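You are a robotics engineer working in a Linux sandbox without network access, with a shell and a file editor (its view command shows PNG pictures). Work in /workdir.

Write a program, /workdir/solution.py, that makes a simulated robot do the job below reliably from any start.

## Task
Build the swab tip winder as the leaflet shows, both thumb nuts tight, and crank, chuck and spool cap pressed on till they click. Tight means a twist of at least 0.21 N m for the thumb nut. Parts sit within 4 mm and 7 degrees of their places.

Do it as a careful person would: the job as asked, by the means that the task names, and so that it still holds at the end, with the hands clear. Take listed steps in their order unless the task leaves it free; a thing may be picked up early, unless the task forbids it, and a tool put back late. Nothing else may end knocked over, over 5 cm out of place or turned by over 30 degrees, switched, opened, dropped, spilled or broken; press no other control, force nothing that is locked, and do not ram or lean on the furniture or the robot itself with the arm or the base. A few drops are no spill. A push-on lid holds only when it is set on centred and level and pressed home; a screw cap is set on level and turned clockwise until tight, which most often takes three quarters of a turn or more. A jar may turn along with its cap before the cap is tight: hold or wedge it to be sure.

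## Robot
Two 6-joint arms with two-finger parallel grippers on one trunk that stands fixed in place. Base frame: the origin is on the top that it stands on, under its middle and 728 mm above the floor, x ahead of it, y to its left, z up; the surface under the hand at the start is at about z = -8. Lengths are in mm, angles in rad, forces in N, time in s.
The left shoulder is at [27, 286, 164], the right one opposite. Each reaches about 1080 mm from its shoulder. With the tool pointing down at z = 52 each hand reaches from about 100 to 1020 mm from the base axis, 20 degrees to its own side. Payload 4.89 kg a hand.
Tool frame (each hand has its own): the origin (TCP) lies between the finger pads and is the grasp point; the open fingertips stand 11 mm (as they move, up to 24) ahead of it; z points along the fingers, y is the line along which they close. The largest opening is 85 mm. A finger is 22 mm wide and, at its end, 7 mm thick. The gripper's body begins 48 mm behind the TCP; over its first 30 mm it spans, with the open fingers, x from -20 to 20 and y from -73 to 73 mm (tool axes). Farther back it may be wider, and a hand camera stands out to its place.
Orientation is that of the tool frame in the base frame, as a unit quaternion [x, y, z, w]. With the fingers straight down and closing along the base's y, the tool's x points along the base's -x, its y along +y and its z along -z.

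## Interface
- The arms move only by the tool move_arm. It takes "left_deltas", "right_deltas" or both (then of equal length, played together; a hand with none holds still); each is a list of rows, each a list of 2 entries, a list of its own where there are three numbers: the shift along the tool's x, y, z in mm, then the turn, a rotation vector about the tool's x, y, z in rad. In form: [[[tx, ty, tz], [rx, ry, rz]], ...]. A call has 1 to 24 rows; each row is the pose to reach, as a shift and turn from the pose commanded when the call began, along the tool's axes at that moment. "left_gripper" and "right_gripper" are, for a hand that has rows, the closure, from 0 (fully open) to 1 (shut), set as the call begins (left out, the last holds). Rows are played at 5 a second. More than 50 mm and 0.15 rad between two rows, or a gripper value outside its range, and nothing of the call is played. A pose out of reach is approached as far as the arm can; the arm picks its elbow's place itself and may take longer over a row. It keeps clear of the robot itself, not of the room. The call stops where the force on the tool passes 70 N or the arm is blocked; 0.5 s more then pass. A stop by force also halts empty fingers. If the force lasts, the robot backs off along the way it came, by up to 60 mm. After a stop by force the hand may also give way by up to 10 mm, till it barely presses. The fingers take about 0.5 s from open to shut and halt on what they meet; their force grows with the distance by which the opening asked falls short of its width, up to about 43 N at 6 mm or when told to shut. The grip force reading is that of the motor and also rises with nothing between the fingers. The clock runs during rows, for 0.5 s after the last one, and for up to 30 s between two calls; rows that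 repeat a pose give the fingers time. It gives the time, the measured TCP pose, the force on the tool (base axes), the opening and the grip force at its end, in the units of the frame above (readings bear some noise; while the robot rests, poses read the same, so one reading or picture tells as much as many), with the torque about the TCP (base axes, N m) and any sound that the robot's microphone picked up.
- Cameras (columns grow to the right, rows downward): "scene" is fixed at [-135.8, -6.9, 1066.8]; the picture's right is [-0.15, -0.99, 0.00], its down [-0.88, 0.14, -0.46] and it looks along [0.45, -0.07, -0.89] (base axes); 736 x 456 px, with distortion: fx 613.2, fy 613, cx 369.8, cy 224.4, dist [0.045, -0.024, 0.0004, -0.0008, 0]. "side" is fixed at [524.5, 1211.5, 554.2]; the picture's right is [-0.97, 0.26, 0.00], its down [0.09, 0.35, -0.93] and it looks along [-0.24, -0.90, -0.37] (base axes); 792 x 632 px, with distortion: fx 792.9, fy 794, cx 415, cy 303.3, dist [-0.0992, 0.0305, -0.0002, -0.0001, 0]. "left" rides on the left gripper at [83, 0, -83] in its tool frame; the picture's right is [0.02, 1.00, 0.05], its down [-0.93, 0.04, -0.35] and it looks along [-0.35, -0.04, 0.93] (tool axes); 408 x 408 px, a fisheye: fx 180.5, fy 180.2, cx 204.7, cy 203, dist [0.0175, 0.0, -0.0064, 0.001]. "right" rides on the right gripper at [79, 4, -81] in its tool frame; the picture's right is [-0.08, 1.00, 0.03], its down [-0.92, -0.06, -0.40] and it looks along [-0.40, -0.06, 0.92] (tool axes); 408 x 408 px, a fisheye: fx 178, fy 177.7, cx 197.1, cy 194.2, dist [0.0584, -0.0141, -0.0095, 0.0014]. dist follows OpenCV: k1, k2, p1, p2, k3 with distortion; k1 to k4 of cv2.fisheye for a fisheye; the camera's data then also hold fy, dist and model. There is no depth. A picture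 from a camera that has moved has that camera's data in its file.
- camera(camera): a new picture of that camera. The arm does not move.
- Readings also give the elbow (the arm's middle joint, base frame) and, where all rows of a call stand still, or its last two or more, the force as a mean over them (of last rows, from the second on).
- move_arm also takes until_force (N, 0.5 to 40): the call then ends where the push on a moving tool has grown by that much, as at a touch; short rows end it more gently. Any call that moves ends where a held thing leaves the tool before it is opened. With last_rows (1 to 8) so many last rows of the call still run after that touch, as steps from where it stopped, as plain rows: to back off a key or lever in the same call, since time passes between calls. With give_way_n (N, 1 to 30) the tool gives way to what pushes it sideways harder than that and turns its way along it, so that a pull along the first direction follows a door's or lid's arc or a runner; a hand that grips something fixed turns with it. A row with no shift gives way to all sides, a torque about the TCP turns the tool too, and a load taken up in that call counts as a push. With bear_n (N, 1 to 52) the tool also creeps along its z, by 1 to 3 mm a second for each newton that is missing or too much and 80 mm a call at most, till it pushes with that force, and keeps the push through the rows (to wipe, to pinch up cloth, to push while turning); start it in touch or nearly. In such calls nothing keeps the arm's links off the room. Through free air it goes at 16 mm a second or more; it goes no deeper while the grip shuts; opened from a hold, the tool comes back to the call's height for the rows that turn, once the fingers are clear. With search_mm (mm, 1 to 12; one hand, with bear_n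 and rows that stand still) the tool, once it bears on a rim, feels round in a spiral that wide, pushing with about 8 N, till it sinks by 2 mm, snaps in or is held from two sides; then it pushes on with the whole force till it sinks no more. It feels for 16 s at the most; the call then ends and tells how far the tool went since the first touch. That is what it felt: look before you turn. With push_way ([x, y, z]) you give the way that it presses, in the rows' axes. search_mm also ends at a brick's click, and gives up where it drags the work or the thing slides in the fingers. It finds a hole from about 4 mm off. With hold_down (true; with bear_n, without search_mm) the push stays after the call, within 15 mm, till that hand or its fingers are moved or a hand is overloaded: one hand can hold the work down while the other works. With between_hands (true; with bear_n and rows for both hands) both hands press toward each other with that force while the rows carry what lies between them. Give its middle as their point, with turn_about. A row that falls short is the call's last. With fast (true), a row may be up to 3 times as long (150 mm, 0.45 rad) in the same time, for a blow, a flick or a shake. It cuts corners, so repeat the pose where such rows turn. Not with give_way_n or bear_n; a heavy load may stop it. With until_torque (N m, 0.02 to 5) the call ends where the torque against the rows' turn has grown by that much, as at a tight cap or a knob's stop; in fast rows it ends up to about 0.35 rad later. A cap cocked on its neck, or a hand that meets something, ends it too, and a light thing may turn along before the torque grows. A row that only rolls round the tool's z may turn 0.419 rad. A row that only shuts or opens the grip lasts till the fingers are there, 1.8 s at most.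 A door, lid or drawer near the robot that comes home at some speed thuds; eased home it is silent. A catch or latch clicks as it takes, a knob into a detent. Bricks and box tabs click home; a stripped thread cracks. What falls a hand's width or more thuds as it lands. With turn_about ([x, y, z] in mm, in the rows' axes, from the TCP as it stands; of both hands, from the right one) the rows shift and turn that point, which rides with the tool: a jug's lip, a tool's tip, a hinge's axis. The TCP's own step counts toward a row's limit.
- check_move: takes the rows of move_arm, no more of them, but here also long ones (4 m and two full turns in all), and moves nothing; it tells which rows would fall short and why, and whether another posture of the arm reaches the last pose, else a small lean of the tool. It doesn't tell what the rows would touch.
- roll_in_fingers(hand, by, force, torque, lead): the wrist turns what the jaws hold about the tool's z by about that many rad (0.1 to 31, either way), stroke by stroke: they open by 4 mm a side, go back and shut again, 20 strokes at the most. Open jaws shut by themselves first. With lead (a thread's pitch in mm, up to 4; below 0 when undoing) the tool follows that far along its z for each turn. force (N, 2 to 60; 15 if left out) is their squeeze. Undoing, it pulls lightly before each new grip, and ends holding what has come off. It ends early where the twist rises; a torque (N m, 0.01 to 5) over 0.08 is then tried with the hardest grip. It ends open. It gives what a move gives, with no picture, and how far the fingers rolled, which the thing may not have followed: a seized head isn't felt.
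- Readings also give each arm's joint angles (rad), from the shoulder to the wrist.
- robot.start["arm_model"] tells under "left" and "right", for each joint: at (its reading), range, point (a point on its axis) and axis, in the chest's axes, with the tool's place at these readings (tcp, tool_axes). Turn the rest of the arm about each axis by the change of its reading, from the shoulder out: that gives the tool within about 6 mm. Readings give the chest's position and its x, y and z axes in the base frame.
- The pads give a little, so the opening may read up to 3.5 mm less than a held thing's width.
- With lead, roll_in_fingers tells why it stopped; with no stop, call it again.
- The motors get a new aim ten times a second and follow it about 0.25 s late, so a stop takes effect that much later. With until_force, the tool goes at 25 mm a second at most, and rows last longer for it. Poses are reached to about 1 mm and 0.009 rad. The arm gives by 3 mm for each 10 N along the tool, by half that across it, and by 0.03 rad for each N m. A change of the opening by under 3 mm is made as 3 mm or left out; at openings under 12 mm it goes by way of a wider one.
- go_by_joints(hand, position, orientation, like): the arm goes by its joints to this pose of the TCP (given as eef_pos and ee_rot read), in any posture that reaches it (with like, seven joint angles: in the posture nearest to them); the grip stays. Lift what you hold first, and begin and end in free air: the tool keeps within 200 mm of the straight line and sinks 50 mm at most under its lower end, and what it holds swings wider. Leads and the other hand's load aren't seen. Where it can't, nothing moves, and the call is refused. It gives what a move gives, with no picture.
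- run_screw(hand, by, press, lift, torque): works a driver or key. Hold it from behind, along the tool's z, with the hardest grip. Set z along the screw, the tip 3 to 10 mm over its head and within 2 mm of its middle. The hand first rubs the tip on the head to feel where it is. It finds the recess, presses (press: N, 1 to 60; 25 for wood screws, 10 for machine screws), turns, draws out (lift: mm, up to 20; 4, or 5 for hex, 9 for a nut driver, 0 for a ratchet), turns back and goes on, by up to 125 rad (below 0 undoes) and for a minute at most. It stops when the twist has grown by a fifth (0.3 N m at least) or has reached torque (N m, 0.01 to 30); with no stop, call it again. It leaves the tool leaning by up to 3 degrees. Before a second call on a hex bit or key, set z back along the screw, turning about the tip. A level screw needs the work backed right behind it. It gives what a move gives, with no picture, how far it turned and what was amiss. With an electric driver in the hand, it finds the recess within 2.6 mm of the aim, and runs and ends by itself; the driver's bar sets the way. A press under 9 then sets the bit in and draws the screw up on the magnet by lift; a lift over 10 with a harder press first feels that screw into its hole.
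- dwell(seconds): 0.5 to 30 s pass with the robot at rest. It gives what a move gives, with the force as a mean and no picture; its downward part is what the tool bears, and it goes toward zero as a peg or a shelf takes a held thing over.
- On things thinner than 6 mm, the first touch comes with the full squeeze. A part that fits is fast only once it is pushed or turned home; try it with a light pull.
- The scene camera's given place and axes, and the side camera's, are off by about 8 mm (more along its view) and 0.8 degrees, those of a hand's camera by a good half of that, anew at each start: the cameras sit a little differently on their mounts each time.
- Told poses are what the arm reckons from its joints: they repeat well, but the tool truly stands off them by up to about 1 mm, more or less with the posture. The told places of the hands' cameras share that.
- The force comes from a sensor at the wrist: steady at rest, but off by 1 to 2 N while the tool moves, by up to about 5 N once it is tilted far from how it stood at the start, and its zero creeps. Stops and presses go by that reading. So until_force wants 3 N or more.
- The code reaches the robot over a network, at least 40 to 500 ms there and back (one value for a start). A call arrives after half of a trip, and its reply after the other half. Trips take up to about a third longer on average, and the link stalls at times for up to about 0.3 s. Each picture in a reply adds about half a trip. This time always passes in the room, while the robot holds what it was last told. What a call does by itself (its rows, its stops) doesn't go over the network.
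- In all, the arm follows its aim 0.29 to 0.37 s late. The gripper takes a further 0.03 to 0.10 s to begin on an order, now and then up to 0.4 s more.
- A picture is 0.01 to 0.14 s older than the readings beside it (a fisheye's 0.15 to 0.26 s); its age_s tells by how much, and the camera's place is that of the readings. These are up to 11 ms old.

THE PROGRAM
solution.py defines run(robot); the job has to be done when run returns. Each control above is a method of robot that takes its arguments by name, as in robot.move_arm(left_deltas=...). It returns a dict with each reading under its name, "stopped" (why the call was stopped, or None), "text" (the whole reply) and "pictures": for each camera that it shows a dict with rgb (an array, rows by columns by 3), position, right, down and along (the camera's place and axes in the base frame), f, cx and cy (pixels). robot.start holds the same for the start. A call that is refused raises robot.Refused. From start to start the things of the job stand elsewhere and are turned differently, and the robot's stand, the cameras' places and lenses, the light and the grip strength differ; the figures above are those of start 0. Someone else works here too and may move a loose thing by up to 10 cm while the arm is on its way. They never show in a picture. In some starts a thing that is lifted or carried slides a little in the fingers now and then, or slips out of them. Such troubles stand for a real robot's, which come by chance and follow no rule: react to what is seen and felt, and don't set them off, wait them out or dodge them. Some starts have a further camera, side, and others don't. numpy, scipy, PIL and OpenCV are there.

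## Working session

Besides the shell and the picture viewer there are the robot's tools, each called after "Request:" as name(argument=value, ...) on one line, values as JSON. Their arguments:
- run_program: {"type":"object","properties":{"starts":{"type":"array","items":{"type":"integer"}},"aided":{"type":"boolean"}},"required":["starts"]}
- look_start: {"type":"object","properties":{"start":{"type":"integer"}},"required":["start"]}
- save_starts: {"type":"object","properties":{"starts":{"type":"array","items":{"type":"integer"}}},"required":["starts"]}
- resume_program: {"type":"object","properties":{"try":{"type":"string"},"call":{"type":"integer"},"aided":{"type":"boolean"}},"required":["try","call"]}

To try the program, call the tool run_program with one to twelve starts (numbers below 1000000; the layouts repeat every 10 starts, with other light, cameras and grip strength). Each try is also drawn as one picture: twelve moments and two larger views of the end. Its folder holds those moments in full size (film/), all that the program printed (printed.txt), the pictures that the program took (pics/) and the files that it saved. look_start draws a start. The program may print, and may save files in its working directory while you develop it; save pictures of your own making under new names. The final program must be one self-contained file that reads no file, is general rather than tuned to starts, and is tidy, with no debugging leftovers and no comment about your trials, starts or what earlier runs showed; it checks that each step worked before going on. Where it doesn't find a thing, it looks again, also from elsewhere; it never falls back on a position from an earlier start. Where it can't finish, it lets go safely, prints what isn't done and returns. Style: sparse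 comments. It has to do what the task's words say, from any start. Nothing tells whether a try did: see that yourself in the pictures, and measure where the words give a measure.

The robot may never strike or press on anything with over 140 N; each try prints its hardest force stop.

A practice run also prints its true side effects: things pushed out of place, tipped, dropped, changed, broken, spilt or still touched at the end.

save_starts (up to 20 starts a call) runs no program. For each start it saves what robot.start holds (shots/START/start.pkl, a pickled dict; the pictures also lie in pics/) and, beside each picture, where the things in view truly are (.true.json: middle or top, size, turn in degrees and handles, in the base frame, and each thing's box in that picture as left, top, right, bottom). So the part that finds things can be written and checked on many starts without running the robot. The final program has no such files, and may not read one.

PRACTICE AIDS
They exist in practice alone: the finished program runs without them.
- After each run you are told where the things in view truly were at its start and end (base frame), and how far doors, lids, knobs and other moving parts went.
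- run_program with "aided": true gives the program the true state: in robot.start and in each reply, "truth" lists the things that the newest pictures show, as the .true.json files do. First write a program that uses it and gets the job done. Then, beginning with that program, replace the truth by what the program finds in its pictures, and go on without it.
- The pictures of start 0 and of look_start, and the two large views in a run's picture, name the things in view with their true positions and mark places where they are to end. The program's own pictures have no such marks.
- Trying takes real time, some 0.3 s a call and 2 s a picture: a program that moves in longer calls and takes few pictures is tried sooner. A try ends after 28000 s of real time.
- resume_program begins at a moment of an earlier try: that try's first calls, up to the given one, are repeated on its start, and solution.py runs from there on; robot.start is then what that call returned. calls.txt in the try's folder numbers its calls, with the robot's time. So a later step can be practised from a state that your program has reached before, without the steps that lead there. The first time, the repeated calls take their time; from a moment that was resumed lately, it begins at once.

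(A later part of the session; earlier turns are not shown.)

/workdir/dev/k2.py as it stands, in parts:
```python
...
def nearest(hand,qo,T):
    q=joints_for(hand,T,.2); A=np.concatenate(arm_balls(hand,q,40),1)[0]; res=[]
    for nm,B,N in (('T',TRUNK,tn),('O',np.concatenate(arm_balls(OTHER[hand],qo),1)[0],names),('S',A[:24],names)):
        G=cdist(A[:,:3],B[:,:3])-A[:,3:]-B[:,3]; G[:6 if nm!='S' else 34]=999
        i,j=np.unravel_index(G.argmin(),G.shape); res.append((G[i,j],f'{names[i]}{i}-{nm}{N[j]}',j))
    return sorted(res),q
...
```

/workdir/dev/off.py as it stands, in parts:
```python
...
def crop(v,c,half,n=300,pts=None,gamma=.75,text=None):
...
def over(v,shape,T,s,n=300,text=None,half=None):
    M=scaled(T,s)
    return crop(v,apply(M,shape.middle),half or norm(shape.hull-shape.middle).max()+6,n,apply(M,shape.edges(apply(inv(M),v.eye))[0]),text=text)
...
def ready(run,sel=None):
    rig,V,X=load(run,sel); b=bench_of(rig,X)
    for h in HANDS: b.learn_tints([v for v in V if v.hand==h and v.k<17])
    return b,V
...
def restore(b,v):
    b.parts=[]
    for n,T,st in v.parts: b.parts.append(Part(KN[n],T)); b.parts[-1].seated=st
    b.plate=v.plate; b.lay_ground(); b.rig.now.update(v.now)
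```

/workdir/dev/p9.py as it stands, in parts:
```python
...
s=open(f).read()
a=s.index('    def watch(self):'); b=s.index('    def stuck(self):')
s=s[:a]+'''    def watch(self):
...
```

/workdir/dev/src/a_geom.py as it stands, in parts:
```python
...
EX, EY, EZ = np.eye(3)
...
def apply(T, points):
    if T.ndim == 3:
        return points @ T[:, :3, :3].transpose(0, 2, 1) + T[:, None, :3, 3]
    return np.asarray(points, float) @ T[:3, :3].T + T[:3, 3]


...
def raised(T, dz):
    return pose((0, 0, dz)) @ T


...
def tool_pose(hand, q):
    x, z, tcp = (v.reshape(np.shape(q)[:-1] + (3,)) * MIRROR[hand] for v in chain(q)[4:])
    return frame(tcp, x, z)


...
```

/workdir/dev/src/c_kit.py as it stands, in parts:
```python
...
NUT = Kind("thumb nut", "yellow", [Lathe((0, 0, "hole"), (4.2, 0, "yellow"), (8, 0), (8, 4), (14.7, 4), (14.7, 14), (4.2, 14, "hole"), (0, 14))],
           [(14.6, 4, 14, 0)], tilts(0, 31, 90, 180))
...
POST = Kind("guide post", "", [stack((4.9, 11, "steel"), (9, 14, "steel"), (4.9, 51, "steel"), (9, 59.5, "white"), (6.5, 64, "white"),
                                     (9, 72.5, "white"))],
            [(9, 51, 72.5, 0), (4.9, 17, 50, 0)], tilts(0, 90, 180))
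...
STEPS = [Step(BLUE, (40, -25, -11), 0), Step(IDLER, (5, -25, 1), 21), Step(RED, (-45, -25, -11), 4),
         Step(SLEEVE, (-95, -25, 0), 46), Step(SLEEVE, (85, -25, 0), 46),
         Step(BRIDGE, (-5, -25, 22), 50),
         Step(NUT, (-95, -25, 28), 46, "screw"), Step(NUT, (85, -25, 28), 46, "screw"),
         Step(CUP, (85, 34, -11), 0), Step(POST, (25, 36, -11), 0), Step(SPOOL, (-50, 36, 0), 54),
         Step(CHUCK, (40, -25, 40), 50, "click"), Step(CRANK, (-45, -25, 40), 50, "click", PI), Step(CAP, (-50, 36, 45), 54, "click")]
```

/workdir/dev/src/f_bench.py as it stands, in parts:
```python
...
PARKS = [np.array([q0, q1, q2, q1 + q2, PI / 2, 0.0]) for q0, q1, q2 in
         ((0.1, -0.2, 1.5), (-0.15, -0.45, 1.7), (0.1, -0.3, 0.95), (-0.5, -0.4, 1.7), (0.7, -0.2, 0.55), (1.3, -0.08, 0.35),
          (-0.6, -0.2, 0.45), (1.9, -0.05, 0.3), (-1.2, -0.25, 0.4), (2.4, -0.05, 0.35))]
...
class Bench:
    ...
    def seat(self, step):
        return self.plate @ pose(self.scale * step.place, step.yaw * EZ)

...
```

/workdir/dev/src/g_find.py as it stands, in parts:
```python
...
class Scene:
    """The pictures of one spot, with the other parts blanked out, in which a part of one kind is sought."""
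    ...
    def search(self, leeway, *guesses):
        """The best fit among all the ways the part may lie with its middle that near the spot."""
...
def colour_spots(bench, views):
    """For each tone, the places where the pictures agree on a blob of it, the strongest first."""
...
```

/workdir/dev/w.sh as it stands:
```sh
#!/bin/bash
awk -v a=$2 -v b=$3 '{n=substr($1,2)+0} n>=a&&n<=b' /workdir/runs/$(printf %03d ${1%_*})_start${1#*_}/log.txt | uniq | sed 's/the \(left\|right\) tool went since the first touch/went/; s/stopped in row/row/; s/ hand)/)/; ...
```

Request:
run_program(starts=[56,53,41,42,49,48,47,44,55], aided=true)

```text
start 56: the program ran to its end; ended at 1785 s after 841 calls; force stops 0; side effects: none; picture: runs/021_start56/film.png
truly, at the start (base frame, mm): large red wheel middle [73.0, 102.0, 11.0], turned 100.0 degrees; yellow idler wheel middle [254.0, 136.0, 11.0], turned 3.0 degrees; small blue wheel middle [118.0, 163.0, 33.0], turned -31.0 degrees; spacer sleeve middle [209.0, 194.0, 14.0], turned 34.0 degrees; spacer sleeve middle [232.0, 338.0, 2.0], turned -45.0 degrees; bridge bar middle [236.0, 281.0, 18.0], turned -179.0 degrees; cotton spool middle [374.0, -174.0, 24.0], turned -166.0 degrees; guide post middle [336.0, -382.0, 42.0], turned -81.0 degrees; wetting cup middle [191.0, -318.0, 21.0], turned -148.0 degrees; thumb nut middle [269.0, -267.0, 10.0], turned 67.0 degrees; thumb nut middle [262.0, -204.0, 10.0], turned -26.0 degrees; hand crank middle [260.0, -435.0, 13.0], turned -85.0 degrees; brass chuck middle [146.0, -247.0, 0.0], turned -19.0 degrees; orange spool cap middle [222.0, -437.0, 11.0], turned -154.0 degrees; small orange t-shirt middle [578.0, 18.0, 23.0], its own corners (two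 of the hem, then the upper outer ends) [[501.0, -1.0, -7.0], [570.0, 19.0, -7.0], [641.0, -73.0, -8.0], [512.0, 84.0, -8.0]], the middle of its top edge [664.0, 7.0, -4.0], 21% lying open; tip winder leaflet middle [607.0, -343.0, 124.0], turned -86.0 degrees
truly, at the end (base frame, mm): large red wheel middle [208.0, -21.0, 44.0], turned -49.0 degrees; yellow idler wheel middle [216.0, -70.0, 33.0], turned -47.0 degrees; small blue wheel middle [221.0, -104.0, 44.0], turned -126.0 degrees; spacer sleeve middle [200.0, 28.0, 36.0], turned -47.0 degrees; spacer sleeve middle [228.0, -148.0, 36.0], turned -79.0 degrees; bridge bar middle [214.0, -60.0, 50.0], turned -80.0 degrees; cotton spool middle [267.0, -7.0, 46.0], turned 3.0 degrees; guide post middle [279.0, -80.0, 50.0], turned -6.0 degrees; wetting cup middle [286.0, -138.0, 31.0], turned -166.0 degrees; thumb nut middle [229.0, -148.0, 60.0], turned -61.0 degrees; thumb nut middle [200.0, 28.0, 60.0], turned 55.0 degrees; hand crank middle [206.0, -6.0, 84.0], turned -81.0 degrees; brass chuck middle [221.0, -104.0, 79.0], turned -76.0 degrees; orange spool cap middle [267.0, -7.0, 76.0], turned 16.0 degrees; tip winder leaflet middle [607.0, -343.0, 124.0], turned -86.0 degrees
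done 14 sim 1785 wall 2434 cpu 107 MB 313

start 53: the program ran to its end; ended at 1537 s after 790 calls; force stops 0; side effects: none; picture: runs/021_start53/film.png
truly, at the start (base frame, mm): large red wheel middle [226.0, 159.0, 33.0], turned -35.0 degrees; yellow idler wheel middle [278.0, 18.0, 11.0], turned -179.0 degrees; small blue wheel middle [1.0, 127.0, 22.0], turned 14.0 degrees; spacer sleeve middle [124.0, 297.0, 3.0], turned 126.0 degrees; spacer sleeve middle [167.0, 306.0, 3.0], turned -127.0 degrees; bridge bar middle [149.0, 245.0, 18.0], turned -164.0 degrees; cotton spool middle [397.0, -228.0, 24.0], turned 165.0 degrees; guide post middle [308.0, -383.0, 42.0], turned -87.0 degrees; wetting cup middle [115.0, -302.0, 10.0], turned 53.0 degrees; thumb nut middle [196.0, -277.0, 11.0], turned -86.0 degrees; thumb nut middle [363.0, -369.0, 11.0], turned 61.0 degrees; hand crank middle [253.0, -297.0, 13.0], turned 110.0 degrees; brass chuck middle [175.0, -372.0, 12.0], turned -163.0 degrees; orange spool cap middle [184.0, -434.0, 11.0], turned -31.0 degrees; small orange t-shirt middle [513.0, 28.0, 24.0], its own corners (two of the hem, then the upper outer ends) [[438.0, 1.0, -6.0], [505.0, 29.0, -6.0], [585.0, -56.0, -7.0], [441.0, 87.0, -7.0]], the middle of its top edge [600.0, 25.0, -3.0], 21% lying open; cream assembly board middle [229.0, -77.0, 5.0], turned -75.0 degrees
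truly, at the end (base frame, mm): large red wheel middle [152.0, -47.0, 44.0], turned 130.0 degrees; yellow idler wheel middle [163.0, -94.0, 33.0], turned -163.0 degrees; small blue wheel middle [171.0, -126.0, 44.0], turned 13.0 degrees; spacer sleeve middle [141.0, -1.0, 35.0], turned 142.0 degrees; spacer sleeve middle [181.0, -168.0, 35.0], turned 113.0 degrees; bridge bar middle [161.0, -84.0, 49.0], turned -76.0 degrees; cotton spool middle [208.0, -28.0, 45.0], turned 157.0 degrees; guide post middle [224.0, -98.0, 49.0], turned -133.0 degrees; wetting cup middle [237.0, -154.0, 31.0], turned -52.0 degrees; thumb nut middle [140.0, -1.0, 58.0], turned 153.0 degrees; thumb nut middle [182.0, -168.0, 58.0], turned -59.0 degrees; hand crank middle [149.0, -33.0, 82.0], turned -77.0 degrees; brass chuck middle [171.0, -126.0, 76.0], turned -17.0 degrees; orange spool cap middle [207.0, -29.0, 75.0], turned 71.0 degrees; tip winder leaflet middle [589.0, -353.0, 125.0], turned -73.0 degrees
#161 t=233   inspect 0 0.00 idler at [277.8  18.5  11.2] tilt 0 TRUE d=[-32.8  85.5  -0.2] tilt 0 [shot 39]
#726 t=1427   FAILED in travel : no clear way for the right hand
done 14 sim 1537 wall 2042 cpu 77 MB 304

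start 41: the program ran to its end; ended at 2108 s after 979 calls; force stops 0; side effects: none; picture: runs/021_start41/film.png
truly, at the start (base frame, mm): large red wheel middle [49.0, 139.0, 11.0], turned 142.0 degrees; yellow idler wheel middle [199.0, 115.0, 12.0], turned -15.0 degrees; small blue wheel middle [133.0, 214.0, 36.0], turned 154.0 degrees; spacer sleeve middle [296.0, 239.0, 15.0], turned 20.0 degrees; spacer sleeve middle [189.0, 353.0, 3.0], turned 36.0 degrees; bridge bar middle [208.0, 295.0, 18.0], turned -172.0 degrees; cotton spool middle [409.0, -332.0, 24.0], turned -137.0 degrees; guide post middle [304.0, -333.0, 41.0], turned -98.0 degrees; wetting cup middle [216.0, -243.0, 21.0], turned -26.0 degrees; thumb nut middle [103.0, -277.0, 0.0], turned -109.0 degrees; thumb nut middle [278.0, -300.0, 11.0], turned -55.0 degrees; hand crank middle [281.0, -210.0, 13.0], turned 82.0 degrees; brass chuck middle [201.0, -301.0, 13.0], turned 139.0 degrees; orange spool cap middle [366.0, -152.0, 11.0], turned 164.0 degrees; small orange t-shirt middle [549.0, 49.0, 25.0], its own corners (two of the hem, then the upper outer ends) [[472.0, 30.0, -5.0], [541.0, 51.0, -6.0], [612.0, -41.0, -6.0], [483.0, 115.0, -6.0]], the middle of its top edge [635.0, 39.0, -2.0], 21% lying open; cream assembly board middle [256.0, -28.0, 5.0], turned -81.0 degrees
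truly, at the end (base frame, mm): large red wheel middle [184.0, 9.0, 43.0], turned -19.0 degrees; yellow idler wheel middle [191.0, -37.0, 32.0], turned 180.0 degrees; small blue wheel middle [196.0, -69.0, 43.0], turned 163.0 degrees; spacer sleeve middle [177.0, 55.0, 35.0], turned 44.0 degrees; bridge bar middle [190.0, -28.0, 48.0], turned -81.0 degrees; cotton spool middle [240.0, 22.0, 45.0], turned 77.0 degrees; guide post middle [251.0, -47.0, 49.0], turned -123.0 degrees; wetting cup middle [258.0, -103.0, 31.0], turned 27.0 degrees; thumb nut middle [177.0, 55.0, 58.0], turned 79.0 degrees; thumb nut middle [202.0, -111.0, 58.0], turned -88.0 degrees; hand crank middle [182.0, 23.0, 81.0], turned -81.0 degrees; brass chuck middle [196.0, -69.0, 76.0], turned 145.0 degrees; orange spool cap middle [240.0, 22.0, 73.0], turned -173.0 degrees; tip winder leaflet middle [564.0, -319.0, 126.0], turned -79.0 degrees; shelf tray leaflet middle [536.0, 103.0, 966.0], turned -81.0 degrees
#190 t=320   inspect 0 0.00 red at [ 49.7 139.5  11.6] tilt 126 TRUE d=[  4.3 104.5   8.4] tilt 29 [shot 45]
#574 t=1339   confirm False 0.19 [ 0.4 10.4  1. ] post at [250.9 -47.4  58.5] tilt 1 TRUE d=[ 58.1  25.4 -45.5] tilt 90 [shot 116]
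#590 t=1364   inspect 0 0.16 post at [250.9 -47.4  58.5] tilt 1 TRUE d=[ 58.1  25.4 -45.5] tilt 90 [shot 120]
done 14 sim 2108 wall 2659 cpu 114 MB 307

start 42: the program ran to its end; ended at 1544 s after 719 calls; force stops 0; side effects: none; picture: runs/021_start42/film.png
truly, at the start (base frame, mm): large red wheel middle [113.0, 85.0, 19.0], turned 133.0 degrees; yellow idler wheel middle [299.0, 145.0, 9.0], turned -27.0 degrees; small blue wheel middle [188.0, 205.0, 30.0], turned 20.0 degrees; spacer sleeve middle [212.0, 331.0, 1.0], turned 170.0 degrees; spacer sleeve middle [101.0, 227.0, 12.0], turned 19.0 degrees; bridge bar middle [226.0, 269.0, 16.0], turned -165.0 degrees; cotton spool middle [445.0, -192.0, 21.0], turned 99.0 degrees; guide post middle [377.0, -342.0, 38.0], turned -76.0 degrees; wetting cup middle [229.0, -240.0, 18.0], turned -108.0 degrees; thumb nut middle [313.0, -310.0, 8.0], turned 125.0 degrees; thumb nut middle [456.0, -293.0, 8.0], turned 170.0 degrees; hand crank middle [293.0, -200.0, 10.0], turned 25.0 degrees; brass chuck middle [209.0, -339.0, -1.0], turned -47.0 degrees; orange spool cap middle [273.0, -399.0, 9.0], turned 75.0 degrees; tip winder leaflet middle [657.0, -333.0, 123.0], turned -74.0 degrees; small orange t-shirt middle [586.0, 59.0, 22.0], its own corners (two of the hem, then the upper outer ends) [[511.0, 33.0, -8.0], [579.0, 60.0, -8.0], [658.0, -25.0, -9.0], [515.0, 119.0, -9.0]], the middle of its top edge [674.0, 56.0, -5.0], 21% lying open
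truly, at the end (base frame, mm): large red wheel middle [226.0, -15.0, 40.0], turned 43.0 degrees; yellow idler wheel middle [237.0, -61.0, 29.0], turned -162.0 degrees; small blue wheel middle [246.0, -92.0, 40.0], turned -132.0 degrees; spacer sleeve middle [256.0, -133.0, 32.0], turned -177.0 degrees; spacer sleeve middle [215.0, 29.0, 32.0], turned -132.0 degrees; bridge bar middle [235.0, -51.0, 45.0], turned -76.0 degrees; cotton spool middle [280.0, 2.0, 42.0], turned -52.0 degrees; guide post middle [297.0, -65.0, 46.0], turned 95.0 degrees; wetting cup middle [309.0, -120.0, 28.0], turned -64.0 degrees; thumb nut middle [214.0, 29.0, 55.0], turned -76.0 degrees; thumb nut middle [256.0, -133.0, 55.0], turned -51.0 degrees; hand crank middle [223.0, -1.0, 77.0], turned -80.0 degrees; brass chuck middle [246.0, -92.0, 72.0], turned 171.0 degrees; orange spool cap middle [280.0, 3.0, 70.0], turned -142.0 degrees; tip winder leaflet middle [657.0, -333.0, 123.0], turned -74.0 degrees
#334 t=574   FAILED in pick : the thumb nut has moved
#348 t=602   inspect 0 0.00 nut at [ 313.6 -310.2    7.6] tilt 0 TRUE d=[81.4 39.2  0.4] tilt 0 [shot 76]
done 14 sim 1544 wall 1936 cpu 70 MB 300

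start 49: the program ran to its end; ended at 1567 s after 823 calls; force stops 0; side effects: none; picture: runs/021_start49/film.png
truly, at the start (base frame, mm): large red wheel middle [161.0, 121.0, 37.0], turned 82.0 degrees; yellow idler wheel middle [124.0, 26.0, 10.0], turned 15.0 degrees; small blue wheel middle [138.0, 196.0, 37.0], turned -176.0 degrees; spacer sleeve middle [166.0, 345.0, 1.0], turned 6.0 degrees; spacer sleeve middle [249.0, 336.0, 15.0], turned 146.0 degrees; bridge bar middle [205.0, 282.0, 19.0], turned -161.0 degrees; cotton spool middle [459.0, -207.0, 25.0], turned -68.0 degrees; guide post middle [365.0, -354.0, 43.0], turned -76.0 degrees; wetting cup middle [281.0, -352.0, 22.0], turned -84.0 degrees; thumb nut middle [164.0, -312.0, 0.0], turned -47.0 degrees; thumb nut middle [427.0, -384.0, 12.0], turned -135.0 degrees; hand crank middle [478.0, -346.0, 14.0], turned -109.0 degrees; brass chuck middle [229.0, -357.0, 13.0], turned -175.0 degrees; orange spool cap middle [226.0, -424.0, 0.0], turned -17.0 degrees; small orange t-shirt middle [572.0, 60.0, 25.0], its own corners (two of the hem, then the upper outer ends) [[497.0, 34.0, -5.0], [565.0, 61.0, -6.0], [644.0, -24.0, -6.0], [501.0, 120.0, -6.0]], the middle of its top edge [660.0, 57.0, -2.0], 21% lying open; tip winder leaflet middle [649.0, -358.0, 126.0], turned -74.0 degrees
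truly, at the end (base frame, mm): large red wheel middle [209.0, -11.0, 45.0], turned 80.0 degrees; yellow idler wheel middle [221.0, -59.0, 34.0], turned 120.0 degrees; small blue wheel middle [228.0, -92.0, 45.0], turned -67.0 degrees; spacer sleeve middle [239.0, -135.0, 37.0], turned 153.0 degrees; spacer sleeve middle [197.0, 36.0, 37.0], turned -7.0 degrees; bridge bar middle [218.0, -49.0, 50.0], turned -76.0 degrees; cotton spool middle [265.0, 7.0, 47.0], turned 171.0 degrees; guide post middle [282.0, -63.0, 51.0], turned 169.0 degrees; wetting cup middle [294.0, -120.0, 32.0], turned 25.0 degrees; thumb nut middle [197.0, 36.0, 60.0], turned 47.0 degrees; thumb nut middle [239.0, -134.0, 60.0], turned 119.0 degrees; hand crank middle [207.0, 3.0, 84.0], turned -81.0 degrees; brass chuck middle [228.0, -92.0, 79.0], turned -118.0 degrees; orange spool cap middle [265.0, 7.0, 76.0], turned -20.0 degrees; tip winder leaflet middle [649.0, -358.0, 126.0], turned -74.0 degrees
#684 t=1341   FAILED in travel : the left hand was stopped on its way
done 14 sim 1567 wall 2121 cpu 99 MB 317

start 48: the program ran to its end; ended at 1982 s after 921 calls; force stops 0; side effects: none; picture: runs/021_start48/film.png
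truly, at the start (base frame, mm): large red wheel middle [94.0, 125.0, 27.0], turned -76.0 degrees; yellow idler wheel middle [238.0, 140.0, 16.0], turned -139.0 degrees; small blue wheel middle [104.0, 198.0, 38.0], turned 104.0 degrees; spacer sleeve middle [174.0, 336.0, 7.0], turned -162.0 degrees; spacer sleeve middle [104.0, 298.0, 19.0], turned -9.0 degrees; bridge bar middle [221.0, 282.0, 23.0], turned -160.0 degrees; cotton spool middle [396.0, -191.0, 28.0], turned 111.0 degrees; guide post middle [312.0, -374.0, 47.0], turned 8.0 degrees; wetting cup middle [135.0, -271.0, 14.0], turned 158.0 degrees; thumb nut middle [154.0, -332.0, 5.0], turned -104.0 degrees; thumb nut middle [452.0, -398.0, 15.0], turned -18.0 degrees; hand crank middle [365.0, -473.0, 5.0], turned -130.0 degrees; brass chuck middle [262.0, -377.0, 17.0], turned 176.0 degrees; orange spool cap middle [314.0, -317.0, 15.0], turned 25.0 degrees; tip winder leaflet middle [600.0, -385.0, 129.0], turned -83.0 degrees; small orange t-shirt middle [560.0, 19.0, 28.0], its own corners (two of the hem, then the upper outer ends) [[482.0, 2.0, -2.0], [553.0, 21.0, -3.0], [622.0, -72.0, -3.0], [495.0, 86.0, -3.0]], the middle of its top edge [646.0, 7.0, 1.0], 21% lying open
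truly, at the end (base frame, mm): large red wheel middle [190.0, -15.0, 49.0], turned -85.0 degrees; yellow idler wheel middle [197.0, -64.0, 37.0], turned 62.0 degrees; small blue wheel middle [201.0, -97.0, 49.0], turned -128.0 degrees; spacer sleeve middle [207.0, -141.0, 40.0], turned -95.0 degrees; spacer sleeve middle [183.0, 33.0, 40.0], turned 0.0 degrees; bridge bar middle [195.0, -55.0, 54.0], turned -82.0 degrees; cotton spool middle [249.0, -2.0, 50.0], turned -166.0 degrees; guide post middle [258.0, -74.0, 54.0], turned -49.0 degrees; wetting cup middle [265.0, -134.0, 35.0], turned -57.0 degrees; thumb nut middle [183.0, 34.0, 64.0], turned -60.0 degrees; thumb nut middle [207.0, -141.0, 64.0], turned -52.0 degrees; hand crank middle [188.0, 0.0, 88.0], turned -82.0 degrees; brass chuck middle [201.0, -97.0, 82.0], turned 125.0 degrees; orange spool cap middle [248.0, -2.0, 80.0], turned -161.0 degrees; tip winder leaflet middle [600.0, -385.0, 129.0], turned -83.0 degrees
#109 t=143   hunt nut NONE 0.00
#198 t=339   FAILED in travel : no clear way for the left hand
#363 t=645   inspect 0 0.06 nut at [ 154.1 -294.3   42.8] tilt 90 TRUE d=[ -0.1 -37.7 -37.8] tilt 22 [shot 83]
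#391 t=692   inspect 0 0.07 nut at [ 158.9 -297.9   41.2] tilt 47 TRUE d=[ -4.9 -34.1 -36.2] tilt 22 [shot 89]
#438 t=758 survey 13
#534 t=1110   FAILED in travel : the right hand was stopped on its way
done 14 sim 1982 wall 2598 cpu 109 MB 325

start 47: the program ran to its end; ended at 1836 s after 974 calls; force stops 0; side effects: none; picture: runs/021_start47/film.png
truly, at the start (base frame, mm): large red wheel middle [130.0, 141.0, 35.0], turned 102.0 degrees; yellow idler wheel middle [264.0, 160.0, 10.0], turned 11.0 degrees; small blue wheel middle [110.0, 216.0, 35.0], turned 47.0 degrees; spacer sleeve middle [272.0, 223.0, 13.0], turned 4.0 degrees; spacer sleeve middle [155.0, 220.0, 13.0], turned -66.0 degrees; bridge bar middle [183.0, 307.0, 17.0], turned -162.0 degrees; cotton spool middle [252.0, -428.0, 19.0], turned -162.0 degrees; guide post middle [323.0, -314.0, 38.0], turned -117.0 degrees; wetting cup middle [125.0, -276.0, 8.0], turned -113.0 degrees; thumb nut middle [221.0, -355.0, 9.0], turned 163.0 degrees; thumb nut middle [426.0, -248.0, 9.0], turned -137.0 degrees; hand crank middle [387.0, -315.0, 12.0], turned 148.0 degrees; brass chuck middle [247.0, -247.0, 11.0], turned -170.0 degrees; orange spool cap middle [97.0, -188.0, -2.0], turned 153.0 degrees; small orange t-shirt middle [538.0, 63.0, 23.0], its own corners (two of the hem, then the upper outer ends) [[462.0, 41.0, -8.0], [530.0, 65.0, -8.0], [605.0, -24.0, -8.0], [469.0, 126.0, -8.0]], the middle of its top edge [625.0, 57.0, -4.0], 21% lying open; tip winder leaflet middle [599.0, -334.0, 124.0], turned -75.0 degrees
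truly, at the end (base frame, mm): large red wheel middle [173.0, 8.0, 43.0], turned 98.0 degrees; yellow idler wheel middle [182.0, -40.0, 32.0], turned -91.0 degrees; small blue wheel middle [189.0, -73.0, 43.0], turned 150.0 degrees; spacer sleeve middle [197.0, -115.0, 35.0], turned -17.0 degrees; spacer sleeve middle [163.0, 56.0, 35.0], turned -25.0 degrees; bridge bar middle [180.0, -30.0, 48.0], turned -79.0 degrees; cotton spool middle [230.0, 24.0, 44.0], turned 170.0 degrees; guide post middle [245.0, -47.0, 49.0], turned -46.0 degrees; wetting cup middle [254.0, -104.0, 30.0], turned -11.0 degrees; thumb nut middle [198.0, -116.0, 58.0], turned 143.0 degrees; thumb nut middle [163.0, 56.0, 58.0], turned -2.0 degrees; hand crank middle [170.0, 22.0, 82.0], turned -80.0 degrees; brass chuck middle [189.0, -73.0, 76.0], turned -46.0 degrees; orange spool cap middle [230.0, 24.0, 74.0], turned 49.0 degrees; tip winder leaflet middle [599.0, -334.0, 124.0], turned -75.0 degrees
#523 t=1171     move_arm | right hand OOR: row 2 (row 2: the arm would meet the robot's body; short by 5.0 mm and 0.0 rad)
#532 t=1171   FAILED in travel : no clear way for the right hand
#533 t=1173     move_arm | right hand OOR: row 1 (row 1: the arm would meet the robot's body; short by 12.0 mm and 0.0 rad)
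#542 t=1173   FAILED in travel : no clear way for the right hand
#577 t=1228     move_arm | right hand OOR: row 2 (row 2: the arm would meet the robot's body; short by 7.0 mm and 0.0 rad)
#586 t=1228   FAILED in travel : no clear way for the right hand
done 14 sim 1836 wall 2309 cpu 97 MB 310

start 44: the program ran to its end; ended at 906 s after 583 calls; force stops 0; side effects: none; picture: runs/021_start44/film.png
truly, at the start (base frame, mm): large red wheel middle [259.0, 233.0, 36.0], turned -167.0 degrees; yellow idler wheel middle [404.0, 225.0, 11.0], turned 64.0 degrees; small blue wheel middle [174.0, 245.0, 21.0], turned -118.0 degrees; spacer sleeve middle [366.0, 422.0, 3.0], turned -160.0 degrees; spacer sleeve middle [329.0, 447.0, 3.0], turned 17.0 degrees; bridge bar middle [366.0, 360.0, 18.0], turned -7.0 degrees; cotton spool middle [307.0, -374.0, 12.0], turned -9.0 degrees; guide post middle [237.0, -274.0, 41.0], turned 14.0 degrees; wetting cup middle [193.0, -112.0, 21.0], turned 27.0 degrees; thumb nut middle [91.0, -171.0, -1.0], turned -104.0 degrees; thumb nut middle [330.0, -306.0, 10.0], turned 173.0 degrees; hand crank middle [241.0, -210.0, 14.0], turned -136.0 degrees; brass chuck middle [101.0, -100.0, 1.0], turned -45.0 degrees; orange spool cap middle [366.0, -177.0, 11.0], turned 76.0 degrees; tip winder leaflet middle [487.0, -380.0, 125.0], turned -100.0 degrees; small orange t-shirt middle [602.0, 3.0, 24.0], its own corners (two of the hem, then the upper outer ends) [[523.0, 13.0, -6.0], [596.0, 7.0, -6.0], [630.0, -104.0, -7.0], [564.0, 88.0, -7.0]], the middle of its top edge [679.0, -37.0, -3.0], 21% lying open
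truly, at the end (base frame, mm): large red wheel middle [245.0, 94.0, 43.0], turned 1.0 degrees; yellow idler wheel middle [236.0, 47.0, 32.0], turned 97.0 degrees; small blue wheel middle [229.0, 15.0, 43.0], turned -26.0 degrees; spacer sleeve middle [255.0, 140.0, 35.0], turned -152.0 degrees; spacer sleeve middle [221.0, -27.0, 35.0], turned 111.0 degrees; bridge bar middle [361.0, 305.0, 14.0], turned -18.0 degrees; cotton spool middle [307.0, -374.0, 12.0], turned -9.0 degrees; guide post middle [237.0, -274.0, 41.0], turned 14.0 degrees; wetting cup middle [193.0, -112.0, 21.0], turned 27.0 degrees; thumb nut middle [91.0, -171.0, -1.0], turned -104.0 degrees; thumb nut middle [330.0, -306.0, 10.0], turned 173.0 degrees; hand crank middle [241.0, -210.0, 13.0], turned -135.0 degrees; brass chuck middle [101.0, -100.0, 1.0], turned -45.0 degrees; orange spool cap middle [366.0, -177.0, 11.0], turned 76.0 degrees
#312 t=521   FAILED in travel : the left hand was stopped on its way
#342 t=559   FAILED in travel : the left hand was stopped on its way
#371 t=593   FAILED in plan : no way to take hold of the bridge bar
#387 t=617   FAILED in plan : no way to take hold of the bridge bar
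#403 t=640   FAILED in plan : no way to take hold of the bridge bar
#419 t=664   FAILED in plan : no way to take hold of the bridge bar
Stopped: the bridge bar could not be fitted (no way to take hold of the bridge bar). Not fitted: bridge bar, thumb nut, thumb nut, wetting cup, guide post, cotton spool, brass chuck, hand crank, orange spool cap.
done 5 sim 905 wall 855 cpu 63 MB 295

start 55: the program ran to its end; ended at 1769 s after 820 calls; force stops 0; side effects: none; picture: runs/021_start55/film.png
truly, at the start (base frame, mm): large red wheel middle [175.0, 103.0, 32.0], turned 156.0 degrees; yellow idler wheel middle [350.0, -41.0, 9.0], turned 74.0 degrees; small blue wheel middle [75.0, 60.0, 19.0], turned 92.0 degrees; spacer sleeve middle [242.0, 344.0, 0.0], turned -16.0 degrees; spacer sleeve middle [78.0, 212.0, 0.0], turned -39.0 degrees; bridge bar middle [225.0, 259.0, 15.0], turned -166.0 degrees; cotton spool middle [427.0, -232.0, 21.0], turned 170.0 degrees; guide post middle [347.0, -360.0, 38.0], turned -79.0 degrees; wetting cup middle [184.0, -335.0, 7.0], turned -24.0 degrees; thumb nut middle [284.0, -330.0, 8.0], turned 105.0 degrees; thumb nut middle [136.0, -232.0, -3.0], turned 163.0 degrees; hand crank middle [197.0, -434.0, -1.0], turned -34.0 degrees; brass chuck middle [272.0, -282.0, 10.0], turned -167.0 degrees; orange spool cap middle [414.0, -141.0, 8.0], turned 45.0 degrees; tip winder leaflet middle [631.0, -397.0, 123.0], turned -80.0 degrees; small orange t-shirt middle [577.0, 29.0, 22.0], its own corners (two of the hem, then the upper outer ends) [[500.0, 7.0, -8.0], [569.0, 31.0, -8.0], [644.0, -59.0, -9.0], [508.0, 93.0, -9.0]], the middle of its top edge [664.0, 22.0, -5.0], 21% lying open
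truly, at the end (base frame, mm): large red wheel middle [214.0, -26.0, 40.0], turned 115.0 degrees; yellow idler wheel middle [223.0, -72.0, 29.0], turned -167.0 degrees; small blue wheel middle [229.0, -103.0, 40.0], turned 122.0 degrees; spacer sleeve middle [238.0, -144.0, 32.0], turned -158.0 degrees; spacer sleeve middle [204.0, 19.0, 32.0], turned 62.0 degrees; bridge bar middle [221.0, -62.0, 45.0], turned -79.0 degrees; cotton spool middle [268.0, -10.0, 41.0], turned 90.0 degrees; guide post middle [281.0, -78.0, 45.0], turned -128.0 degrees; wetting cup middle [290.0, -133.0, 27.0], turned 77.0 degrees; thumb nut middle [237.0, -144.0, 54.0], turned 104.0 degrees; thumb nut middle [205.0, 20.0, 54.0], turned -122.0 degrees; hand crank middle [212.0, -12.0, 77.0], turned -81.0 degrees; brass chuck middle [229.0, -103.0, 72.0], turned 88.0 degrees; orange spool cap middle [268.0, -10.0, 70.0], turned -32.0 degrees; tip winder leaflet middle [631.0, -397.0, 123.0], turned -80.0 degrees
#637 t=1402   FAILED in travel : no clear way for the left hand
#662 t=1454   FAILED in travel : no clear way for the left hand
done 14 sim 1769 wall 2061 cpu 103 MB 316
```

```bash
cd /workdir/dev; ./w.sh 21_44 295 390 190 | head -40; echo; ./w.sh 21_41 545 640 170 | head -30
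```

```text
#295 t=492 plate True [-0.3 -0.2] -0.10 0.74
#295 t=492 confirm True 0.77 [0.6 0.4 0. ] sleeve at [220.4 -27.4 35. ] tilt 0 TRUE d=[0.6 0.4 0. ] tilt 0 [shot 64]
#295 t=492 == bridge bar
#303 t=506 inspect 2 0.75 bar at [366.5 359.6 17.6] tilt 0 TRUE d=[-0.5 0.4 0.4] tilt 0 [shot 66]
#303 t=506 plan left slant 0 w 27 final room [41.7 46.9]
#309 t=517 pick [63] held [0.9 0.1 0. ] [ 0. -0. 0.2] w 0.3 bar at [366.1 359.7 17.8] tilt 0 TRUE d=[-0.1 0.3 0.2] tilt 0 [shot 68]
#312 t=521 | row 4 (left): the held thing left the tool
#312 t=521 FAILED in travel : the left hand was stopped on its way
#312 t=521 LOSE bar [366.5 344.7 13.1] 
#325 t=531 hunt bar at [365.8 359.3 17.8] tilt 0 TRUE d=[0.2 0.7 0.2] tilt 0 [shot 72] 0.79
#333 t=545 inspect 2 0.76 bar at [365.8 359.2 17.6] tilt 0 TRUE d=[0.2 0.8 0.4] tilt 0 [shot 74]
#333 t=545 plan left slant 0 w 27 final room [41.4 46.9]
#339 t=554 pick [63] held [ 0.7 -0.1 0. ] [-0. -0. -0.] w 0.3 bar at [365.4 359.7 17.4] tilt 0 TRUE d=[-0.4 0.3 0.6] tilt 0 [shot 76]
#342 t=559 | row 7 (left): the held thing left the tool
#342 t=559 FAILED in travel : the left hand was stopped on its way
#342 t=559 LOSE bar [363.9 278. 13.1] 
#355 t=569 hunt bar at [360.9 304.6 13.2] tilt 37 TRUE d=[0.1 0.4 0.8] tilt 142 [shot 80] 0.57
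#371 t=593 inspect 4 0.59 bar at [361.3 304.5 13.7] tilt 38 TRUE d=[-0.3 0.5 0.3] tilt 142 [shot 84]
#371 t=593 FAILED in plan : no way to take hold of the bridge bar
#387 t=617 inspect 4 0.58 bar at [361.3 304.6 13.9] tilt 38 TRUE d=[-0.3 0.4 0.1] tilt 142 [shot 88]
#387 t=617 FAILED in plan : no way to take hold of the bridge bar


#551 t=1299 inspect 2 0.61 post at [ 305.5 -334.2 41.5] tilt 2 TRUE d=[-0.5 1.2 -0.5] tilt 0 [shot 111]
#551 t=1299 plan right slant 0 w 17 final room [34.3 46.9]
#557 t=1308 pick [58] held [-1.2 0.2 0. ] [-0. -0. -0.] w -0.3 post at [ 305. -333.9 41.8] tilt 2 TRUE d=[-1. 0.9 -0.8] tilt 0 [shot 113]
#561 t=1316 plate True [0.4 0.3] -0.05 0.49
#561 t=1316 watch True [28, 11, 22, 47, 45, 25, 20] held [-1.4 0.3 -0.1] [-0. -0.1 -0. ] w -0.3 post at [250.6 -47. 77. ] tilt 0 TRUE d=[-0.6 -1. 0. ] tilt 2 [shot 114]
#563 t=1320 until_force=5 | row 8 (right): touch
#563 t=1320 sink [-0. 0.6 1.2] F [-0.6 -0.5 2.5]
#563 t=1320 let_go [-0. 0.6 1.2] F [-0.6 -0.5 2.5]
#574 t=1339 plate True [0.5 0.1] 0.06 0.70
#574 t=1339 confirm False 0.19 [ 0.4 10.4 1. ] post at [250.9 -47.4 58.5] tilt 1 TRUE d=[ 58.1 25.4 -45.5] tilt 90 [shot 116]
#590 t=1364 LOSE post [250.2 -46.5 49.3] post inspect
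#590 t=1364 inspect 0 0.16 post at [250.9 -47.4 58.5] tilt 1 TRUE d=[ 58.1 25.4 -45.5] tilt 90 [shot 120]
#608 t=1392 hunt post at [308.1 -22.2 14.2] tilt 90 TRUE d=[ 0.9 0.2 -1.2] tilt 90 [shot 124] 0.53
#622 t=1417 inspect 4 0.56 post at [309.5 -21.8 12.5] tilt 90 TRUE d=[-0.5 -0.2 0.5] tilt 90 [shot 128]
#622 t=1417 plan left slant 90 w 17 stage room [48.2 33.9]
#632 t=1443 pick [54] held [ 0.3 -0.1 0. ] [-0. -0. 0.] w -0.3 post at [308.3 -22.4 12.9] tilt 90 TRUE d=[0.7 0.4 0.1] tilt 90 [shot 130]
#636 t=1453 until_force=3 | row 11 (left): touch
#636 t=1453 let_go [0.2 0.2 0.7] F [1.6 0.9 1.8]
```

```bash
cd /workdir/dev; ./w.sh 21_47 505 625 150 | grep -v " Q " | head -50; ./w.sh 21_47 523 523 150; echo;  ./w.sh 21_55 620 690 170 | head -24
```

```text
#512 t=1152 inspect 4 0.75 spool at [ 254.2 -427.9 17.5] tilt 22 TRUE d=[-1.2 -1.1 0.5] tilt 22 [shot 107]
#512 t=1152 plan right slant 0 w 46 final room [10.5 47.3]
#522 t=1170 pick [76] held [ 0.4 -0.1 -0. ] [-0. 0. -0.] w -0.2 spool at [ 253.7 -428.4 17.7] tilt 22 TRUE d=[-0.7 -0.6 0.3] tilt 22 [shot 109]
#523 t=1171 | right hand OOR: row 2 (row 2: meet the robot's body; short by 5.0 mm and 0.0 rad)
#524 t=1171 check_move | right hand would fall short: row 1, 2 (row 1: meet the robot's body; short by 35.0 mm and 0.0 rad; another posture of the arm
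#525 t=1171 check_move | right hand would fall short: row 1, 2, 3 (row 1: meet the robot's body; short by 30.0 mm and 0.0 rad; another posture of the 
#526 t=1171 check_move | right hand would fall short: row 1, 2, 3 (row 1: meet the robot's body; short by 42.0 mm and 0.0 rad; another posture of the 
#527 t=1171 check_move | right hand would fall short: row 1, 2, 3, 4 (row 1: meet the robot's body; short by 37.0 mm and 0.0 rad; another posture of t
#528 t=1171 check_move | right hand would fall short: row 1, 2, 3, 4, 5 (row 1: meet the robot's body; short by 35.0 mm and 0.0 rad; another posture o
#529 t=1171 check_move | right hand would fall short: row 1, 2, 3, 4, 5 (row 1: meet the robot's body; short by 44.0 mm and 0.0 rad; another posture o
#530 t=1171 check_move | right hand would fall short: row 1, 2, 3 (row 1: meet the robot's body; short by 42.0 mm and 0.0 rad; another posture of the 
#531 t=1171 check_move | right hand would fall short: row 1, 2 (row 1: meet the robot's body; short by 15.0 mm and 0.0 rad; another posture of the arm
#532 t=1171 check_move | right hand would fall short: row 1, 2 (row 1: meet the robot's body; short by 15.0 mm and 0.0 rad; another posture of the arm
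#532 t=1171 FAILED in travel : no clear way for the right hand
#532 t=1171 set_aside
#533 t=1173 | right hand OOR: row 1 (row 1: meet the robot's body; short by 12.0 mm and 0.0 rad)
#534 t=1173 check_move | right hand would fall short: row 1, 2 (row 1: meet the robot's body; short by 35.0 mm and 0.0 rad; another posture of the arm
#535 t=1173 check_move | right hand would fall short: row 1, 2, 3 (row 1: meet the robot's body; short by 30.0 mm and 0.0 rad; another posture of the 
#536 t=1173 check_move | right hand would fall short: row 1, 2, 3 (row 1: meet the robot's body; short by 42.0 mm and 0.0 rad; another posture of the 
#537 t=1173 check_move | right hand would fall short: row 1, 2, 3, 4 (row 1: meet the robot's body; short by 37.0 mm and 0.0 rad; another posture of t
#538 t=1173 check_move | right hand would fall short: row 1, 2, 3, 4, 5 (row 1: meet the robot's body; short by 35.0 mm and 0.0 rad; another posture o
#539 t=1173 check_move | right hand would fall short: row 1, 2, 3, 4, 5 (row 1: meet the robot's body; short by 44.0 mm and 0.0 rad; another posture o
#540 t=1173 check_move | right hand would fall short: row 1, 2, 3 (row 1: meet the robot's body; short by 42.0 mm and 0.0 rad; another posture of the 
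#541 t=1173 check_move | right hand would fall short: row 1, 2 (row 1: meet the robot's body; short by 15.0 mm and 0.0 rad; another posture of the arm
#542 t=1173 check_move | right hand would fall short: row 1, 2 (row 1: meet the robot's body; short by 15.0 mm and 0.0 rad; another posture of the arm
#542 t=1173 FAILED in travel : no clear way for the right hand
#543 t=1175 until_force=4 | row 3 (right): touch
#543 t=1175 let_go [ 25.3 -461.8 -27.1] F [0.9 0. 0. ]
#566 t=1208 inspect 4 0.73 spool at [ 254.8 -428.3 17.4] tilt 22 TRUE d=[-1.8 -0.7 0.6] tilt 22 [shot 113]
#566 t=1208 plan right slant 0 w 46 final room [ 9.8 47.3]
#576 t=1227 pick [73] held [-0.5 -0.2 -0. ] [-0. 0. -0.] w -0.2 spool at [ 254.2 -427.4 17. ] tilt 22 TRUE d=[-0.2 -1.6 1. ] tilt 22 [shot 115]
#577 t=1228 | right hand OOR: row 2 (row 2: meet the robot's body; short by 7.0 mm and 0.0 rad)
#578 t=1228 check_move | right hand would fall short: row 1, 2 (row 1: meet the robot's body; short by 37.0 mm and 0.0 rad; another posture of the arm
#579 t=1228 check_move | right hand would fall short: row 1, 2, 3 (row 1: meet the robot's body; short by 31.0 mm and 0.0 rad; another posture of the 
#580 t=1228 check_move | right hand would fall short: row 1, 2, 3 (row 1: meet the robot's body; short by 43.0 mm and 0.0 rad; another posture of the 
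#581 t=1228 check_move | right hand would fall short: row 1, 2, 3, 4 (row 1: meet the robot's body; short by 37.0 mm and 0.0 rad; another posture of t
#582 t=1228 check_move | right hand would fall short: row 1, 2, 3, 4, 5 (row 1: meet the robot's body; short by 35.0 mm and 0.0 rad; another posture o
#583 t=1228 check_move | right hand would fall short: row 1, 2, 3, 4, 5 (row 1: meet the robot's body; short by 44.0 mm and 0.0 rad; another posture o
#584 t=1228 check_move | right hand would fall short: row 1, 2, 3 (row 1: meet the robot's body; short by 43.0 mm and 0.0 rad; another posture of the 
#585 t=1228 check_move | right hand would fall short: row 1, 2 (row 1: meet the robot's body; short by 17.0 mm and 0.0 rad; another posture of the arm
#586 t=1228 check_move | right hand would fall short: row 1, 2 (row 1: meet the robot's body; short by 17.0 mm and 0.0 rad; another posture of the arm
#586 t=1228 FAILED in travel : no clear way for the right hand
#586 t=1228 set_aside
#587 t=1230 | right hand OOR: row 1 (row 1: meet the robot's body; short by 14.0 mm and 0.0 rad)
#588 t=1230 check_move | right hand would fall short: row 1, 2 (row 1: meet the robot's body; short by 37.0 mm and 0.0 rad; another posture of the arm
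#589 t=1230 check_move | right hand would fall short: row 1, 2, 3 (row 1: meet the robot's body; short by 31.0 mm and 0.0 rad; another posture of the 
#590 t=1230 check_move | right hand would fall short: row 1, 2, 3 (row 1: meet the robot's body; short by 43.0 mm and 0.0 rad; another posture of the 
#591 t=1230 check_move | right hand would fall short: row 1, 2, 3, 4 (row 1: meet the robot's body; short by 37.0 mm and 0.0 rad; another posture of t
#592 t=1230 check_move | right hand would fall short: row 1, 2, 3, 4, 5 (row 1: meet the robot's body; short by 35.0 mm and 0.0 rad; another posture o
#593 t=1230 check_move | right hand would fall short: row 1, 2, 3, 4, 5 (row 1: meet the robot's body; short by 44.0 mm and 0.0 rad; another posture o
#523 t=1171 | right hand OOR: row 2 (row 2: meet the robot's body; short by 5.0 mm and 0.0 rad)
#523 t=1171 Q [[0.103, -0.298, 0.949, 0.649, 1.571, 0.005], [-1.073, -0.555, 2.726, 1.806, 1.449, -2.829]]


#630 t=1378 inspect 4 0.73 crank at [ 197. -433.6 -1.3] tilt 90 TRUE d=[ 0. -0.4 0.3] tilt 91 [shot 130]
#630 t=1378 plan left slant 90 w 20 stage room [ 6.8 47.2]
#635 t=1402 check_move | left hand would fall short: row 16, 17, 18, 19, 20, 21 (row 16: meet the robot's body; short by 15.0 mm and 0.052 rad; no clear posture reaches t
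#635 t=1402 Q [[1.063, 0.047, 1.271, 1.3, 1.422, -1.47], [0.115, -0.302, 0.953, 0.654, 1.578, 0.017]]
#636 t=1402 check_move | left hand would fall short: row 18, 19, 20 (row 18: meet the robot's body; short by 17.0 mm and 0.035 rad; no clear posture reaches the last pose
#636 t=1402 Q [[1.063, 0.047, 1.271, 1.3, 1.422, -1.47], [0.115, -0.302, 0.953, 0.654, 1.578, 0.017]]
#637 t=1402 check_move | left hand would fall short: row 15, 16 (row 15: meet the robot's body; short by 18.0 mm and 0.07 rad; no clear posture reaches the last pose from
#637 t=1402 Q [[1.063, 0.047, 1.271, 1.3, 1.422, -1.47], [0.115, -0.302, 0.953, 0.654, 1.578, 0.017]]
#637 t=1402 FAILED in travel : no clear way for the left hand
#653 t=1433 inspect 4 0.71 crank at [ 196.7 -433.6 -1.7] tilt 90 TRUE d=[ 0.3 -0.4 0.7] tilt 91 [shot 134]
#653 t=1433 plan left slant 90 w 20 stage room [ 6.6 47.2]
#660 t=1454 check_move | left hand would fall short: row 2, 3, 4, 5, 6, 7 (row 2: meet the robot's body; short by 26.0 mm and 0.017 rad; no clear posture reaches the last
#660 t=1454 Q [[1.178, 1.126, 0.237, 1.239, 1.51, 0.604], [1.299, -0.075, 0.342, 0.264, 1.569, -0.003]]
#661 t=1454 check_move | left hand would fall short: row 3, 4 (row 3: meet the robot's body; short by 30.0 mm and 0.0 rad; no clear posture reaches the last pose from her
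#661 t=1454 Q [[1.178, 1.126, 0.237, 1.239, 1.51, 0.604], [1.299, -0.075, 0.342, 0.264, 1.569, -0.003]]
#662 t=1454 check_move | left hand would fall short: row 3, 4 (row 3: meet the robot's body; short by 30.0 mm and 0.0 rad; no clear posture reaches the last pose from her
#662 t=1454 Q [[1.178, 1.126, 0.237, 1.239, 1.51, 0.604], [1.299, -0.075, 0.342, 0.264, 1.569, -0.003]]
#662 t=1454 FAILED in travel : no clear way for the left hand
#682 t=1491 inspect 4 0.73 crank at [ 197. -433.5 -1.4] tilt 90 TRUE d=[ 0. -0.5 0.4] tilt 91 [shot 138]
#682 t=1491 plan right slant 90 w 20 stage room [16.1 48.9]
#688 t=1509 pick [70] held [ 0.5 -0.5 0. ] [-0. -0. 0.1] w 0.1 crank at [ 196.7 -433.9 -1. ] tilt 90 TRUE d=[ 0.3 -0.1 0. ] tilt 90 [shot 140]
```

```bash
cd /workdir/dev; export OMP_NUM_THREADS=1 OPENBLAS_NUM_THREADS=1; cat > k3.py <<'E'
exec(open('k2.py').read().split('for hand,qo,rows,t in O')[0])
q=np.array([-1.073,-0.555,2.726,1.806,1.449,-2.829]); T=tool_pose('right',q)
for dz in (-12,0,20,40,68): print(dz,[(round(g),n) for g,n,_ in nearest('right',PARKS[2],raised(T,dz))[0]])
b,V=ready((21,48),lambda k,s:k<34 and s['tag'].split()[1:] in (['calibrate'],['survey']))
sp=colour_spots(b,V); print(sp['yellow'][:10].round().tolist())
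c=np.array([154,-332,5.]); sc=Scene(b,V,NUT,c); T,e,s=sc.search(14); print(e,s,apply(T,NUT.shape.middle))
ims=[over(v,NUT.shape,T,b.scale,260,str(v.k),70) for v in sc.views]; ims+=[0*ims[0]]*(5-len(ims))
b,V=ready((21,41),lambda k,s:k<17 or 112<=k<=116); restore(b,V[-3]); S=b.seat(STEPS[9])
ims+=[over(V[-4],POST.shape,[p for p in b.parts if p.kind is POST][0].pose,b.scale,260,'pick',70)]+[crop(v,S[:3,3]+20*EZ,70,260) for v in V[-3:]]+[crop(V[-3],S[:3,3]+20*EZ,20,260)]
for v in V[-3:]: print([t['centre'] for t in v.truth if t['name']=='guide post'],v.tag)
cv2.imwrite('../tmp/a.png',np.vstack([np.hstack(ims[:5]),np.hstack(ims[5:])])[...,::-1])
E
python k3.py; sed -n '561,570p' ../runs/021_start41/calls.txt | cut -c1-150
```

```text
-12 [(11, 'box41-Ssh'), (13, 'w125-Tcol'), (315, 'el15-Oel')]
0 [(8, 'box42-Ssh'), (21, 'w125-Tcol'), (300, 'el15-Oel')]
20 [(4, 'box42-Ssh'), (36, 'w125-Tcol'), (282, 'el15-Oel')]
40 [(3, 'box42-Ssh'), (52, 'up6-Tcol'), (268, 'el15-Oel')]
68 [(5, 'kn47-Ssh'), (53, 'up6-Tcol'), (256, 'el15-Oel')]
[[454.0, -400.0, 18.0], [262.0, -376.0, 18.0], [242.0, 140.0, 6.0], [314.0, -320.0, 18.0], [158.0, -328.0, 6.0], [234.0, 88.0, 66.0], [150.0, 204.0, 18.0], [166.0, 120.0, 6.0], [470.0, 4.0, 30.0], [154.0, 288.0, 18.0]]
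288.4388591974596 0.6430594875820094 [ 154.8  -331.44    5.87]
[[250.0, -48.0, 77.0]] #561 post watch
[[309.0, -22.0, 13.0]] #569 post confirm
[[309.0, -22.0, 13.0]] #574 post confirm
561 1315.8 s camera
562 1317.9 s move_arm
563 1320.3 s move_arm
564 1321.9 s move_arm
565 1323.2 s move_arm
566 1324.4 s move_arm
567 1324.7 s check_move
568 1329.5 s move_arm
569 1329.8 s camera
570 1330.3 s check_move
```

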